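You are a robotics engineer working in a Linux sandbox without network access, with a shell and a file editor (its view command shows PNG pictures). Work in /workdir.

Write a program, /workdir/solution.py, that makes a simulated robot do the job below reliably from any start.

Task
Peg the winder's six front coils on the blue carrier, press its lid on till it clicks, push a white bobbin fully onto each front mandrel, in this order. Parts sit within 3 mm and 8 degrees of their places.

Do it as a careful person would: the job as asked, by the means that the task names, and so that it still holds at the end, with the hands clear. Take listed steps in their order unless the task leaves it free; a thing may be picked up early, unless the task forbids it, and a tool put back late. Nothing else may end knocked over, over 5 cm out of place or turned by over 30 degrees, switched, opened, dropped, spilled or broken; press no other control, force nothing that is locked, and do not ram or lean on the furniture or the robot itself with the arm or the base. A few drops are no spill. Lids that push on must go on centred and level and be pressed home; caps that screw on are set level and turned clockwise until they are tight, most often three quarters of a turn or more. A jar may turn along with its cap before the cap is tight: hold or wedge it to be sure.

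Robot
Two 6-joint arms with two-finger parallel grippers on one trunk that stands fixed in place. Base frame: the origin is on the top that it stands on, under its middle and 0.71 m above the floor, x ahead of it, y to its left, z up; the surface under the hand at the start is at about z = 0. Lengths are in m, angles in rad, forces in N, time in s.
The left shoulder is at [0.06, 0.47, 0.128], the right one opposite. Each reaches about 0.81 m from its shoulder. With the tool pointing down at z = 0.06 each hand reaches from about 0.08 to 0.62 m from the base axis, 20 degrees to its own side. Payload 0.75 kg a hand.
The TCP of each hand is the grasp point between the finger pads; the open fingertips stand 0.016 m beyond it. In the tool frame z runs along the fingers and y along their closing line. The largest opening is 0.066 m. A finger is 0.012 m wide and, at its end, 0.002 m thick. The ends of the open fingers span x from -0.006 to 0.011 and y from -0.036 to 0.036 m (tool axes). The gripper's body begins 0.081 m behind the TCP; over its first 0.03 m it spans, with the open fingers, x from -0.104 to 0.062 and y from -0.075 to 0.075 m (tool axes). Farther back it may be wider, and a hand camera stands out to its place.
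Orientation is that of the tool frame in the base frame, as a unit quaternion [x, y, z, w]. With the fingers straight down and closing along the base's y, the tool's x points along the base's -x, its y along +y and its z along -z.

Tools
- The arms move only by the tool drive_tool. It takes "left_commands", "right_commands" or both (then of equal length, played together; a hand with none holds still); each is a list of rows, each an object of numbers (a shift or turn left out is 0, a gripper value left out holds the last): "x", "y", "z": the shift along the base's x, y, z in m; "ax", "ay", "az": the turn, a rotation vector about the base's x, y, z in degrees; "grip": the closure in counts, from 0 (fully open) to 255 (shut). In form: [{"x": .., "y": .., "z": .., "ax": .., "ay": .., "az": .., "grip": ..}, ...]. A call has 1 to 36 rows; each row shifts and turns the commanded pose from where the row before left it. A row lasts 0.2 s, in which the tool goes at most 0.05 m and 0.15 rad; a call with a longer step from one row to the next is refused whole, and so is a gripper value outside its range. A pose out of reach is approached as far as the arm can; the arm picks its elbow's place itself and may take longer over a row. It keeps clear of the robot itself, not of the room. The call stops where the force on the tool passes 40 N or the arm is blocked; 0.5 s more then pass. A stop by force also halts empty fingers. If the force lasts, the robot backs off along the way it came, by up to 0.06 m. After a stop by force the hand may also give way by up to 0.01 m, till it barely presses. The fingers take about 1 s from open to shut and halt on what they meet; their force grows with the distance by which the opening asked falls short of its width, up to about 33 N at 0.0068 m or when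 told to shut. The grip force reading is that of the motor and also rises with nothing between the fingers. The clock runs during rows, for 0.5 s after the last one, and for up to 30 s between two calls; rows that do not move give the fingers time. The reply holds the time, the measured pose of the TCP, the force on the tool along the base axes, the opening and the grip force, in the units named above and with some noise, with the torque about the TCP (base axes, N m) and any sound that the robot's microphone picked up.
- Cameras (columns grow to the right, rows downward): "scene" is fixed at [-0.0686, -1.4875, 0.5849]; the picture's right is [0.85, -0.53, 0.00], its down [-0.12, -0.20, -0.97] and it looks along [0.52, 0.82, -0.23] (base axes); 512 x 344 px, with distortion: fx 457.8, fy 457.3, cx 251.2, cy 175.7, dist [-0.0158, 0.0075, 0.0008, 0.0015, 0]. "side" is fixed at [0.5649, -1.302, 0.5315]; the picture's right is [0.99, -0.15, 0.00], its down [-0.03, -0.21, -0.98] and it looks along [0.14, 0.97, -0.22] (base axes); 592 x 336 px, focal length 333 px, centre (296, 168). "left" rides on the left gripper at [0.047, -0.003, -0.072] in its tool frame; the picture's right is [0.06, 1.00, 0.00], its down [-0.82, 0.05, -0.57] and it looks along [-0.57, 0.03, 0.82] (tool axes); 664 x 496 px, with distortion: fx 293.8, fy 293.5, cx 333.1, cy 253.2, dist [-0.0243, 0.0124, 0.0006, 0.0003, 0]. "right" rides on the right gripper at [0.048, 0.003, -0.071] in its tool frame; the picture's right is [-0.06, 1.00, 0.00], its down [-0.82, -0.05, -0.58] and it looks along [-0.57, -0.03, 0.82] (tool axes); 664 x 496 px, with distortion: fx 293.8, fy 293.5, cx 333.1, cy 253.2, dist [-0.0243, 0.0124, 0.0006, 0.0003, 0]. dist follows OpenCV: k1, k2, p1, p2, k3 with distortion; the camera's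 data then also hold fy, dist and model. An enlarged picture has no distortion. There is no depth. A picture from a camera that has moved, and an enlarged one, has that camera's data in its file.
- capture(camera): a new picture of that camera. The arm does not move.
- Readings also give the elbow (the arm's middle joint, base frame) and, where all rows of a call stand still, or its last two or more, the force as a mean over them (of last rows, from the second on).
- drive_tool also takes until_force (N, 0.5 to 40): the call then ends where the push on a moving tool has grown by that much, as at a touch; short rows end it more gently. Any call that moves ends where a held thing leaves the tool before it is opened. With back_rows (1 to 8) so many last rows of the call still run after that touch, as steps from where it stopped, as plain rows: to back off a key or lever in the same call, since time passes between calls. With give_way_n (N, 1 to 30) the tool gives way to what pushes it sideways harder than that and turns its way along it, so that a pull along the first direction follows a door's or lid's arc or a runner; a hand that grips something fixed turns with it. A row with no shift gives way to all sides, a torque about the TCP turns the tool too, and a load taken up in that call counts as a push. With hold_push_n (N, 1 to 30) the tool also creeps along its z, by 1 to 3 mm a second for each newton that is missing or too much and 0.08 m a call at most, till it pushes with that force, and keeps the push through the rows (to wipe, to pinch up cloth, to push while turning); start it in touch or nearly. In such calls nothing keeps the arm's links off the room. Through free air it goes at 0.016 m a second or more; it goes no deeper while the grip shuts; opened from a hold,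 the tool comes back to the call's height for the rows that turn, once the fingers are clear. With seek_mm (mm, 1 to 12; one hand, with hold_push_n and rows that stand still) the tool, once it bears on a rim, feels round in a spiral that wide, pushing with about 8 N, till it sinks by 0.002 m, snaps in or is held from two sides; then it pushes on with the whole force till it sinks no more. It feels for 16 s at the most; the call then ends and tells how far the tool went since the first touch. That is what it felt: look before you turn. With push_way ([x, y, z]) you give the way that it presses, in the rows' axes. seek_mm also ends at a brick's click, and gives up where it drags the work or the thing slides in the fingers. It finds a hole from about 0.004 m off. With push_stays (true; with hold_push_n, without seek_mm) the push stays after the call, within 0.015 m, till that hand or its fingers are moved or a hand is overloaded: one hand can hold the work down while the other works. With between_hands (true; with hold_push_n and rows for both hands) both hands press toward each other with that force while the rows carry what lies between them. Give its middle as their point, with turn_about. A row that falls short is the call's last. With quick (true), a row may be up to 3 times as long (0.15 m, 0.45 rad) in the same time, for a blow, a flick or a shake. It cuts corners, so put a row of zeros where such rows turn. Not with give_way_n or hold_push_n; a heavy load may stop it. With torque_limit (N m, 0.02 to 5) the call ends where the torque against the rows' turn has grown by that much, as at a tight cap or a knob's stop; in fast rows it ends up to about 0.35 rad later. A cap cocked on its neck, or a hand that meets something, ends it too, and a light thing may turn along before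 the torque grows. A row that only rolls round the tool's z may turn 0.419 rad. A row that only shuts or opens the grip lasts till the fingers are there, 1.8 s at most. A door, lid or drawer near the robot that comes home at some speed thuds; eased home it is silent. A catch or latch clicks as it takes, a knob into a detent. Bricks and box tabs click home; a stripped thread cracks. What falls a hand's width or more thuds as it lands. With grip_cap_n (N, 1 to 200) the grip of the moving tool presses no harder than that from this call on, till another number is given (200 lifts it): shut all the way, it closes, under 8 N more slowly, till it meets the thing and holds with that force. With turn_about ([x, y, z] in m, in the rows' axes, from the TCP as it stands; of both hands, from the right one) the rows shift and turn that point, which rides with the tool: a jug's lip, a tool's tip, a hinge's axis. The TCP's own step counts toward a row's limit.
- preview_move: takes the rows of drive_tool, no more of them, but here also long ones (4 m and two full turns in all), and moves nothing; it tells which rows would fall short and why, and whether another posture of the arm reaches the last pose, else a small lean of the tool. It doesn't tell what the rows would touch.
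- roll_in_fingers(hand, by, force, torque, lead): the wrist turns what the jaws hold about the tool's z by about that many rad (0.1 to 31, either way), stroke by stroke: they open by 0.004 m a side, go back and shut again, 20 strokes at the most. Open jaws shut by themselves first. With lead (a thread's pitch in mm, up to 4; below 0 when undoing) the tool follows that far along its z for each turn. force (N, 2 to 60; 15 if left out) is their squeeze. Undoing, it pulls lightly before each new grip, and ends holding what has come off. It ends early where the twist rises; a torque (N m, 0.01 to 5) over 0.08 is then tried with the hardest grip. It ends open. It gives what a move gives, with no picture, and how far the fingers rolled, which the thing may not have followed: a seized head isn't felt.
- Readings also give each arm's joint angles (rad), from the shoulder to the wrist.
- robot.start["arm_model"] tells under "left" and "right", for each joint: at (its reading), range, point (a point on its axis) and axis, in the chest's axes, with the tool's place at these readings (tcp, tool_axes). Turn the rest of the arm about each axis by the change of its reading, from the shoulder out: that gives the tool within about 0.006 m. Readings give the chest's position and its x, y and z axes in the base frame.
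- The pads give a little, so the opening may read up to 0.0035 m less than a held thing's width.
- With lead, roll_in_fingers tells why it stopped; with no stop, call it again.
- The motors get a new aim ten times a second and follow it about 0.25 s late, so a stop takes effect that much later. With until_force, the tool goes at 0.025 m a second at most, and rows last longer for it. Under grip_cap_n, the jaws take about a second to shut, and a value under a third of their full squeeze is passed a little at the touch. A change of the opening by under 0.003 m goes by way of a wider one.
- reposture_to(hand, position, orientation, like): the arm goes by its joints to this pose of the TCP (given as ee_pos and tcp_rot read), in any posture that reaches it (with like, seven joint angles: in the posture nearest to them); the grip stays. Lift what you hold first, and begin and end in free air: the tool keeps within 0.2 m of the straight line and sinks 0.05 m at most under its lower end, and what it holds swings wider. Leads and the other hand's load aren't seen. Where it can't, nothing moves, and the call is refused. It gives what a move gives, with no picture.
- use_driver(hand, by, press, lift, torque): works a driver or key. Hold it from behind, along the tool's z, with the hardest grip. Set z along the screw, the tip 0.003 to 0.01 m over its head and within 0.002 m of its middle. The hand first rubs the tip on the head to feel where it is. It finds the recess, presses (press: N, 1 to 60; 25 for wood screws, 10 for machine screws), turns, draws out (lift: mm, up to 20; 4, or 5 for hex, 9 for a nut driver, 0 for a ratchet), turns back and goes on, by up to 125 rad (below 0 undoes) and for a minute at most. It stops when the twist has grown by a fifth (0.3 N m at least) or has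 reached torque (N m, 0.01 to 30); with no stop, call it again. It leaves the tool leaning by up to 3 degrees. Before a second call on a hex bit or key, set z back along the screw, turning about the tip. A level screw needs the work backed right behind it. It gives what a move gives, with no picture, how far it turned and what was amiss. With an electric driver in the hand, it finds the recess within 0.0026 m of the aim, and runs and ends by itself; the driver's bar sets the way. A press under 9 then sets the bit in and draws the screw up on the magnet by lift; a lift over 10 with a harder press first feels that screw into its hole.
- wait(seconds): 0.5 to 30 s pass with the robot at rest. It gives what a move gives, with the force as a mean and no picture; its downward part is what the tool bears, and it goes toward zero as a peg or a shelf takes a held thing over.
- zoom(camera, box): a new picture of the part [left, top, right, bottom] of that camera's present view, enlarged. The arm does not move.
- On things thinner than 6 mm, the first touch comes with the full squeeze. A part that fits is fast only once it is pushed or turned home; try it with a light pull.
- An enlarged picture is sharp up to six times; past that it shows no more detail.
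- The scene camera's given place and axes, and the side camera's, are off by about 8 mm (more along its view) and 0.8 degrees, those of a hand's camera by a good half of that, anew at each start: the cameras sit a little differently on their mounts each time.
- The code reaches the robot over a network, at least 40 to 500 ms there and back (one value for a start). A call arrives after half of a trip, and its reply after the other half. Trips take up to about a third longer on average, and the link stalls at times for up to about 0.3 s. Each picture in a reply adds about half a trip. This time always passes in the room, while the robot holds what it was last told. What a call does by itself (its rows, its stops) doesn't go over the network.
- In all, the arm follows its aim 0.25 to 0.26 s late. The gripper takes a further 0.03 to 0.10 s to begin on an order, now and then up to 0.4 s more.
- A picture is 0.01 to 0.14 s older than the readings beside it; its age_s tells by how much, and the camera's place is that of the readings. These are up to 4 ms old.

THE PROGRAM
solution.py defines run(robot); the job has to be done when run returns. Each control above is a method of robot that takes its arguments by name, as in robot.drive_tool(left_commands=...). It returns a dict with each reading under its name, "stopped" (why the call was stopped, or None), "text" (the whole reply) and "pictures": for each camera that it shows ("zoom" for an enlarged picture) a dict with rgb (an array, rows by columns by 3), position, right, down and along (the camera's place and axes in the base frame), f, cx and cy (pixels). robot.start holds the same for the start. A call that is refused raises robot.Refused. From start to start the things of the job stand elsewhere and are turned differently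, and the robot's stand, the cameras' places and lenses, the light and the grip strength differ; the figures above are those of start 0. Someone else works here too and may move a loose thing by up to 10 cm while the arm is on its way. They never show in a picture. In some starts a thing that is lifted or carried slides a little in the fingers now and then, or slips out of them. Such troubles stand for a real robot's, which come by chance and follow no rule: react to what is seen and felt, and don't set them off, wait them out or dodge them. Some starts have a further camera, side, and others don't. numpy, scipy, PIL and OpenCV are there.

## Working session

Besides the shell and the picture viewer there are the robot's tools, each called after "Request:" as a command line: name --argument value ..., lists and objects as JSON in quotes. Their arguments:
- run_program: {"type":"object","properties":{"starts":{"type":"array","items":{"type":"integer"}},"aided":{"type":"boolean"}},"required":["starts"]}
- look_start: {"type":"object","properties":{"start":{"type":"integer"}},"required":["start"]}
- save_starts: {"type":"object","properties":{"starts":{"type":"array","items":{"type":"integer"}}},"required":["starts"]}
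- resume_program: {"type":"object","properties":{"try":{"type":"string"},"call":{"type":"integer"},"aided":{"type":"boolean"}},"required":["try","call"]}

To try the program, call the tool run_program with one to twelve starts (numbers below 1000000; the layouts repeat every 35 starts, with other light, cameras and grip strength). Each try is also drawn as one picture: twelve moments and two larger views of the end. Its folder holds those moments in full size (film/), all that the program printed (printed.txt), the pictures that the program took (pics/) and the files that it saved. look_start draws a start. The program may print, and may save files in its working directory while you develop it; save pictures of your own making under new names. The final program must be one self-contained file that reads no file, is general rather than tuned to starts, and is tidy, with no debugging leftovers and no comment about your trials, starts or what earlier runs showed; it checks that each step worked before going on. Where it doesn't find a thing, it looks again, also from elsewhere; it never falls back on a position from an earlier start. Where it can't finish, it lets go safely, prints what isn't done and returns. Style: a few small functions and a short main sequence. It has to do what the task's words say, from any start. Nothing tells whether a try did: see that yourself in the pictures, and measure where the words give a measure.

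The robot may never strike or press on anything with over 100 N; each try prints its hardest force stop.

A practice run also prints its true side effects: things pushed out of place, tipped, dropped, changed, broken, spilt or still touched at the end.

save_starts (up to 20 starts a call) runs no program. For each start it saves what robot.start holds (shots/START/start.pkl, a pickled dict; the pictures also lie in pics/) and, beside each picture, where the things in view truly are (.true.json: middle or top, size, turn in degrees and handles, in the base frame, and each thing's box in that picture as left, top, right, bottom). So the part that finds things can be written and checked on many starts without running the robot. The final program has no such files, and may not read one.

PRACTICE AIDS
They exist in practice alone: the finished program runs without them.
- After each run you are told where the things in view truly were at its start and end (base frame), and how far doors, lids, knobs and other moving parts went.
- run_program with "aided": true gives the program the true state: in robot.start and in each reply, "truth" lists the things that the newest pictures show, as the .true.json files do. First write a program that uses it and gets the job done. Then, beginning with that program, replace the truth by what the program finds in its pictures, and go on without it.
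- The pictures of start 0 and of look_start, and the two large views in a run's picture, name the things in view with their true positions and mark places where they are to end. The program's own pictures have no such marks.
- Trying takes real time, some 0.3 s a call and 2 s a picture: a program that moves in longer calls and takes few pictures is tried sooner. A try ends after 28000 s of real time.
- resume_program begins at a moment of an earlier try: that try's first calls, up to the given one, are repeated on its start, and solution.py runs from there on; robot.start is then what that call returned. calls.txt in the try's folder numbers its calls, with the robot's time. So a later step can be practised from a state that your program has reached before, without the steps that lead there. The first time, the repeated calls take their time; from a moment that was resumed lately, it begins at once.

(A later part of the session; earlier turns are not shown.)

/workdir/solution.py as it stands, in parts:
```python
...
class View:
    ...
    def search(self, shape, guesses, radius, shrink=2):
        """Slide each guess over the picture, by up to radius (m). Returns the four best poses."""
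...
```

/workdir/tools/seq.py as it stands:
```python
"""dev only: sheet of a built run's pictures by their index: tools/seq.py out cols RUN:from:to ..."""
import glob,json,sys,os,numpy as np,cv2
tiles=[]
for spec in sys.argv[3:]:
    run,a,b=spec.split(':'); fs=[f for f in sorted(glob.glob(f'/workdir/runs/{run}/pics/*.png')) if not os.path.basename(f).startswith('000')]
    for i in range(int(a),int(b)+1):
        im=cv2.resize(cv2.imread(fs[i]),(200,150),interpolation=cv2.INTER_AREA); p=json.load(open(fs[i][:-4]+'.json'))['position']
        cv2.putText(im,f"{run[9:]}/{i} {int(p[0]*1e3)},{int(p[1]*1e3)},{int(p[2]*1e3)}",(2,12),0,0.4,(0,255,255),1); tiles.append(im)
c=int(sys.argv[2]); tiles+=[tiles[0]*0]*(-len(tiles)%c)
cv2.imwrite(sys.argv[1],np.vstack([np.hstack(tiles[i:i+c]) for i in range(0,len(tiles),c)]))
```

View /tmp/m.png

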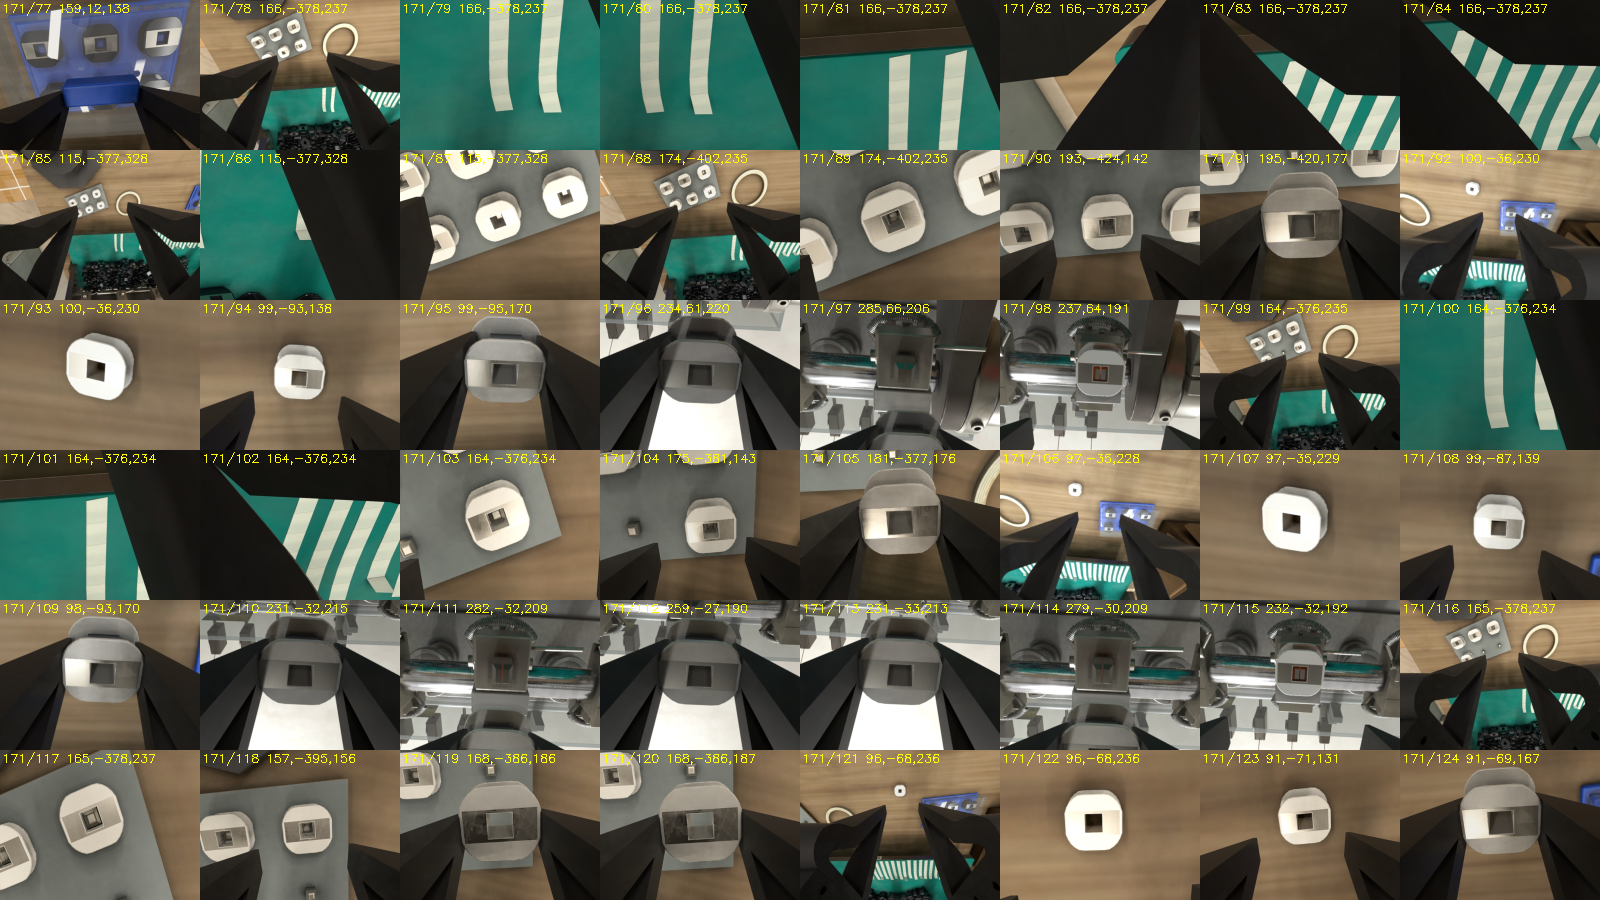

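```bash
cd /workdir && python tools/seq.py /tmp/m.png 8 048_start171:136:175 048_start167:138:149 && python tools/seq.py /tmp/m2.png 8 048_start168:103:151; sed -n 975,1082p solution.py
```

```text
        else:
            pull_coil(hand, station, station.pose if coil is None else coil)
    peg_coil(hand, bench)


def take_bobbin(hand, bench, farther=False):
    """Take the bobbin that waits at the swap spot, or else one of the nearer or farther ones from their plate."""
    if bench.waiting:
        take(hand, BOBBIN, SWAP_SPOT)
    else:
        take(hand, BOBBIN, bench.bobbins, bias=(0.3 if farther else -0.3, 0))
    bench.waiting = False


def stand_bobbin(hand, bench):
    """Stand a bobbin where both hands reach it."""
    take_bobbin(hand, bench, farther=True)
    hand.travel(pose([0.2, hand.pose[1, 3], 0.12], DOWN))
    put_down(hand, SWAP_SPOT)
    bench.waiting = True


def mount_bobbin(hand, station):
    """Push the held bobbin onto a station's mandrel."""
    before = lambda back, up: shifted(station.pose, x=-up, z=-back) @ inv(hand.load)
    hand.lean = station.lean
    face(hand, station.pose, back=0.065, up=0.02)
    regard_load(hand)
    hand.travel(before(0.032, 0.021))
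    seen, eye = shifted(hand.look(MANDREL, station.pose, 0.008), z=0.01)[:3, 3], hand.camera[:3, 3]
    middle = shifted(station.pose, z=0.01)[:3, 3]
    station.pose = moved(station.pose, (eye + (seen - eye) * (middle - eye)[0] / (seen - eye)[0] - middle) / 3)
    hand.enter(moved(station.pose, EZ * MM), 0.017, 0.004)
    hand.slide(EX, 0.005 - gap(station.pose, hand.held)[2], force=EX * 12, most=24)
    if gap(station.pose, hand.held)[2] < -0.009:
        raise Trouble("a bobbin did not go onto its mandrel")
    let_go(hand)


def press_bobbin(hand, bobbin):
    """Push a bobbin the rest of its way with the fingertips."""
    hand.grip(0.012)
    hand.approach(shifted(bobbin, z=-0.005), EX, within=1.5 * MM)
    hand.push(EX * 0.005)
    hand.slide(EX, 0.02, force=EX * 12, most=24)
    hand.push(-EX * 0.03, stride=0.007)


def fit_bobbin(hand, bench, station):
    """Mount a bobbin at a station, and press it till it is seen to sit as deep as the coil did."""
    if not station.filled:
        if hand.side > 0 and not hand.holds:
            attempt(stand_bobbin, hand.other, bench)
            rest(hand.other)
        take_bobbin(hand, bench)
        if hand.load[2, 2] < np.cos(6 * DEG):
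            stand_bobbin(hand, bench)
            take_bobbin(hand, bench)
        mount_bobbin(hand, station)
    for allowed in 0.0006, 0.001, 0.0015, 0.002, 0.004:
        bobbin = part_on(hand, station)
        station.filled = bobbin is not None
        if not station.filled:
            raise Trouble("a bobbin did not stay on its mandrel")
        if gap(station.pose, bobbin)[2] > -allowed:
            return
        press_bobbin(hand, bobbin)
    raise Trouble("a bobbin did not go fully onto its mandrel")


# ---------------------------------------------------------------- the job

def work(left, right, remaining):
    """Do the job, and strike each part off the list once it is done. The bench tells where to look first."""
    stations = attempt(find_stations, left, 2) + attempt(find_stations, right, 4)
    bench = SimpleNamespace(lid=(0.25, -0.09), carrier=(0.25, 0.08), bobbins=(right.front - 0.17, -0.38),
                            pegged=0, waiting=False)
    attempt(park_lid, right, bench)
    attempt(draw_carrier, left, bench)
    for station in stations:
        attempt(move_coil, station.hand, bench, station)
    remaining.pop(0)
    attempt(close_lid, right, bench)
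    remaining.pop(0)
    for station in stations:
        attempt(fit_bobbin, station.hand, bench, station)
    remaining.pop(0)


def clear_hand(hand):
    """Stand on the table whatever the hand still holds, and take the hand away."""
    rest(hand.other)
    if hand.holds:
        put_down(hand, LID_SPOT if hand.holds is LID else SWAP_SPOT)
    rest(hand)


def run(robot):
    left, right = Hand(robot, "left"), Hand(robot, "right")
    left.other, right.other = right, left
    remaining = ["pegging all six coils", "pressing the lid on", "mounting all six bobbins"]
    try:
        work(left, right, remaining)
    except (Trouble, robot.Refused) as trouble:
        print(f"Stopped, as {trouble}. Not done: {', '.join(remaining)}.")
    for hand in right, left:
        with suppress(Trouble, robot.Refused):
            clear_hand(hand)
```

View /tmp/m.png

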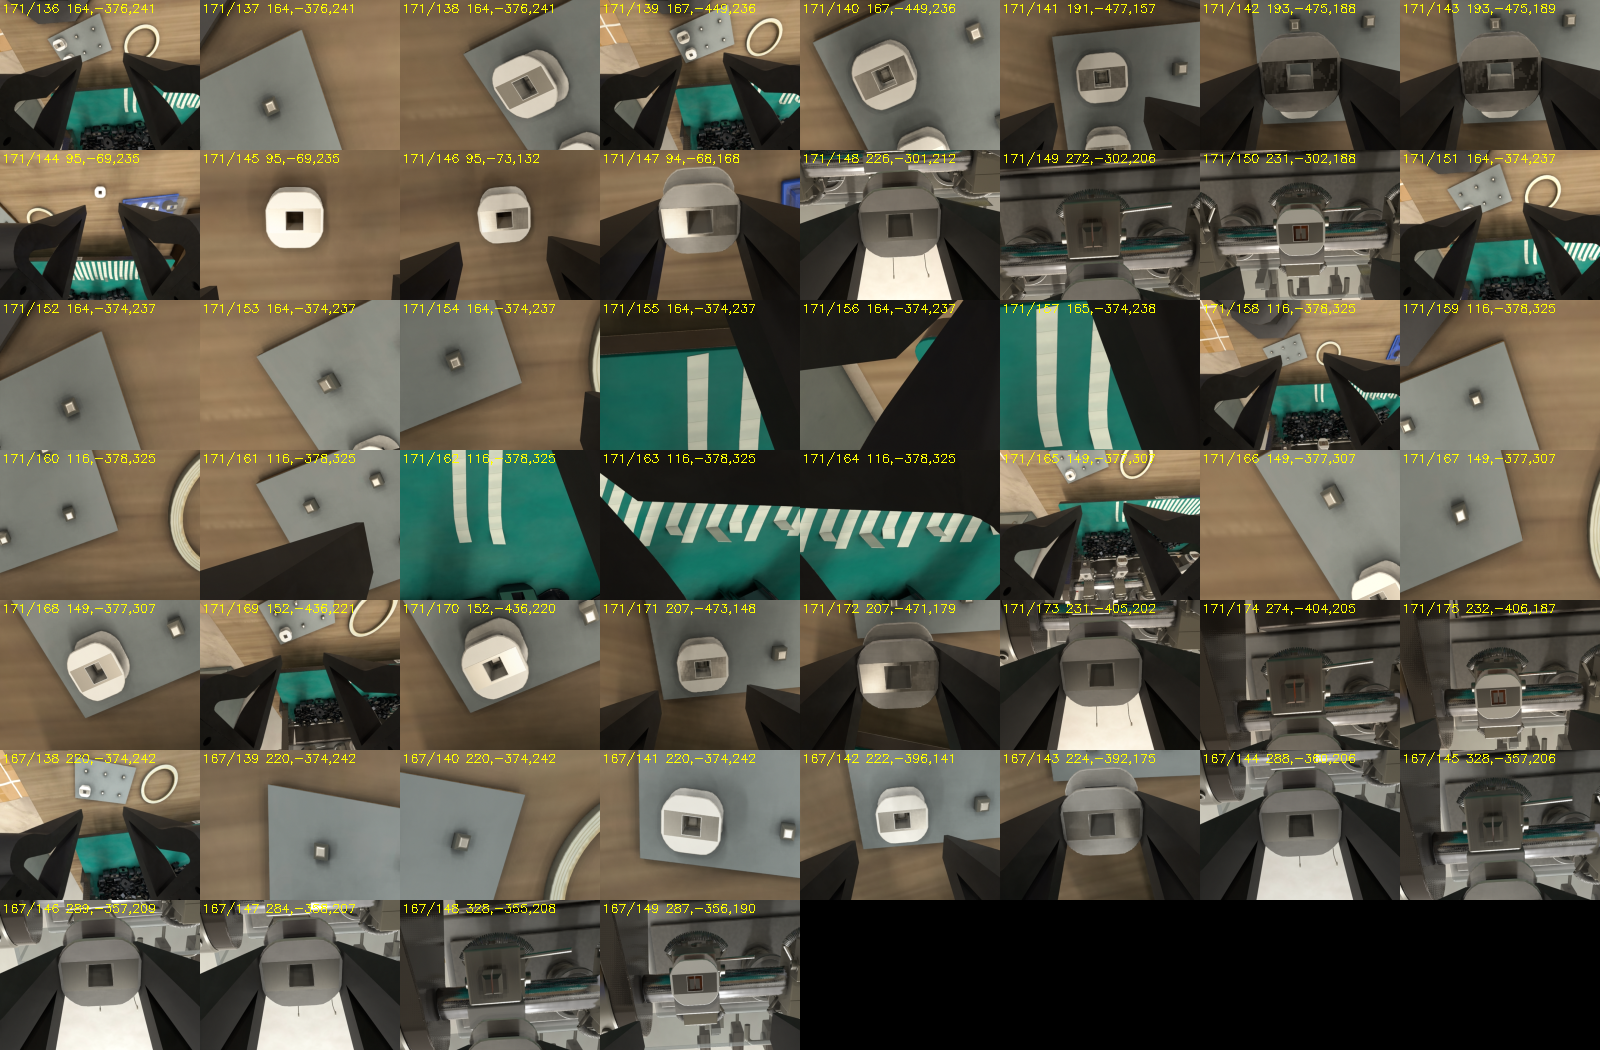

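View /tmp/m2.png

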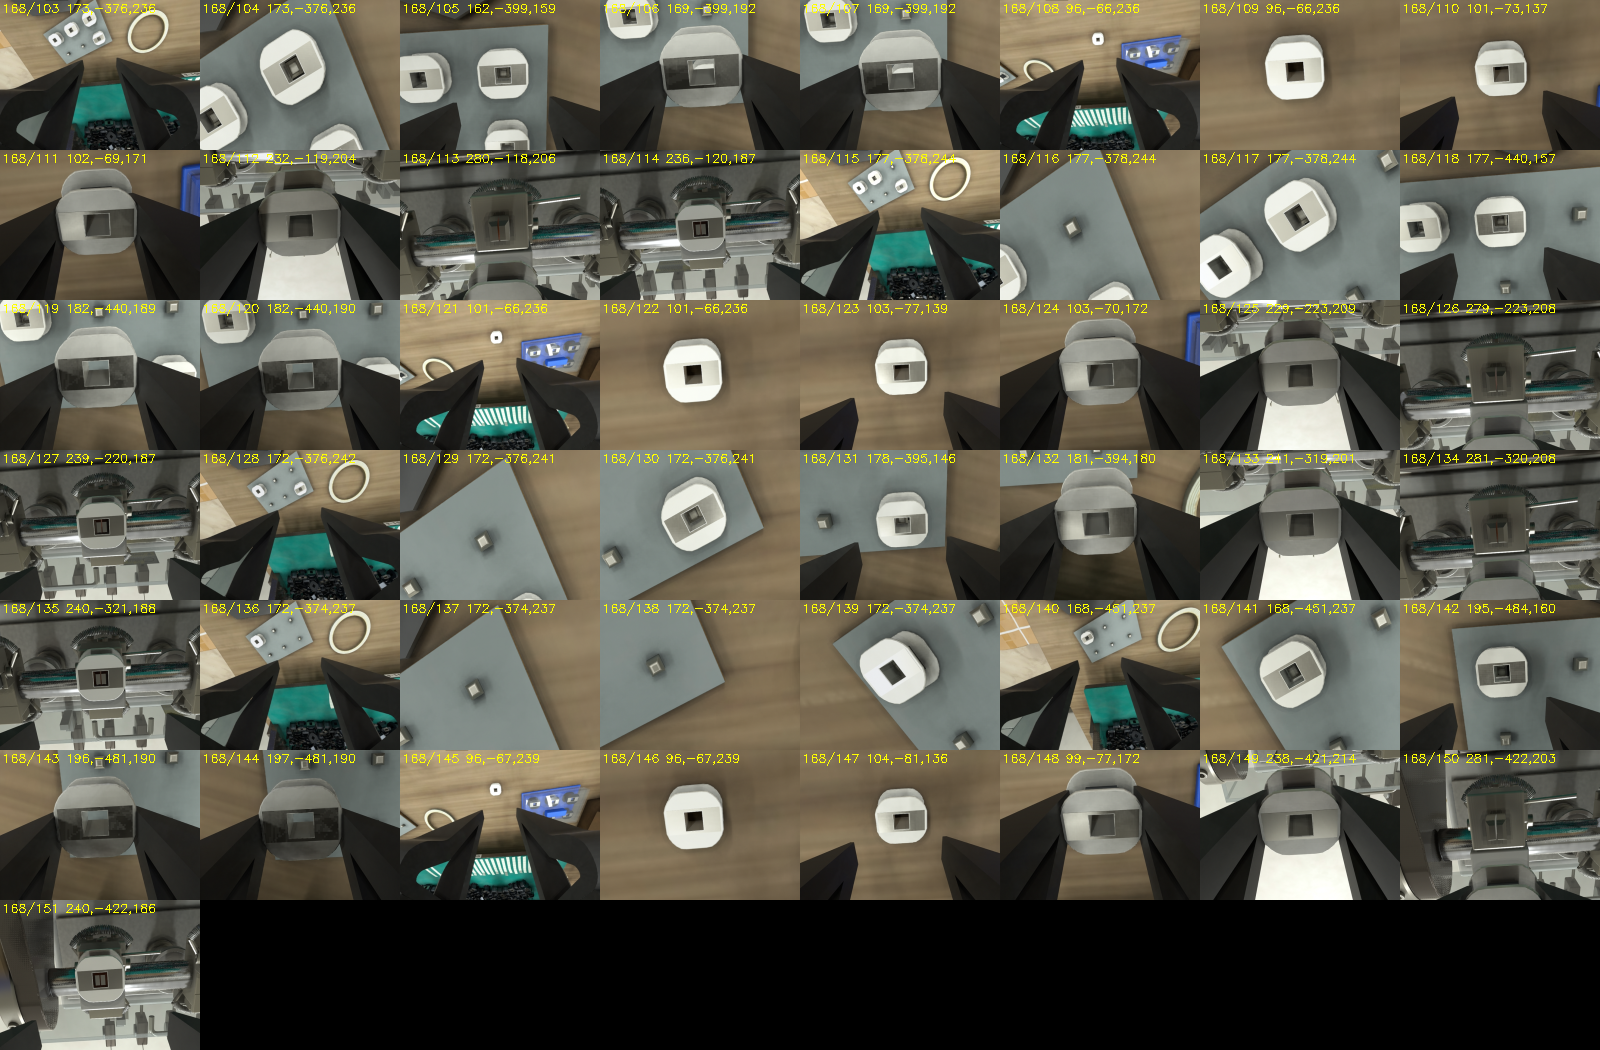

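```bash
cd /workdir && python tools/seq.py /tmp/m.png 9 048_start167:84:92 048_start168:69:79 048_start169:72:80 048_start171:69:77 048_start174:105:111; python - <<'E'
import ast,re
s=open('solution.py').read(); t=ast.parse(s)
print([ast.unparse(n) for n in t.body if isinstance(n,(ast.Import,ast.ImportFrom))])
print(len(s.splitlines()), max(map(len,s.splitlines())))
for i,l in enumerate(s.splitlines(),1):
    if re.search(r'open\(|imread|imwrite|pickle|truth|print\(|np\.load|TODO|debug',l): print(i,l)
E
for d in runs/048_*; do cmp -s $d/solution.py solution.py && echo -n "same "; done
```

```text
['from collections import namedtuple', 'from contextlib import suppress', 'from itertools import product', 'from types import SimpleNamespace', 'import cv2', 'import numpy as np', 'from scipy.ndimage import gaussian_filter1d', 'from scipy.spatial import ConvexHull', 'from scipy.spatial.transform import Rotation']
1082 120
1079         print(f"Stopped, as {trouble}. Not done: {', '.join(remaining)}.")
same same same same same same same same same same same same 
```

View /tmp/m.png

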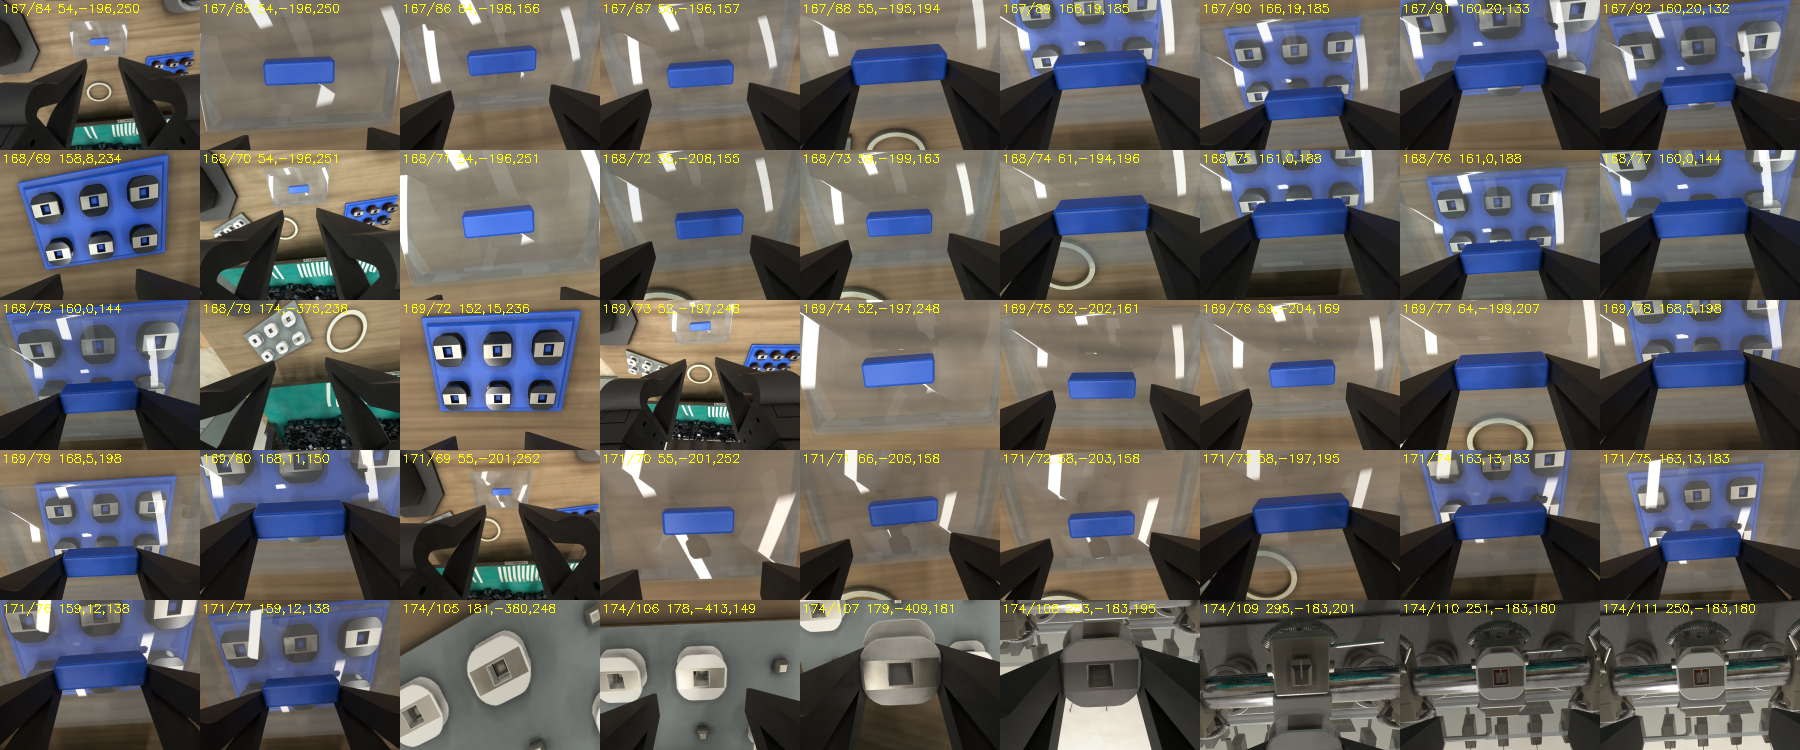

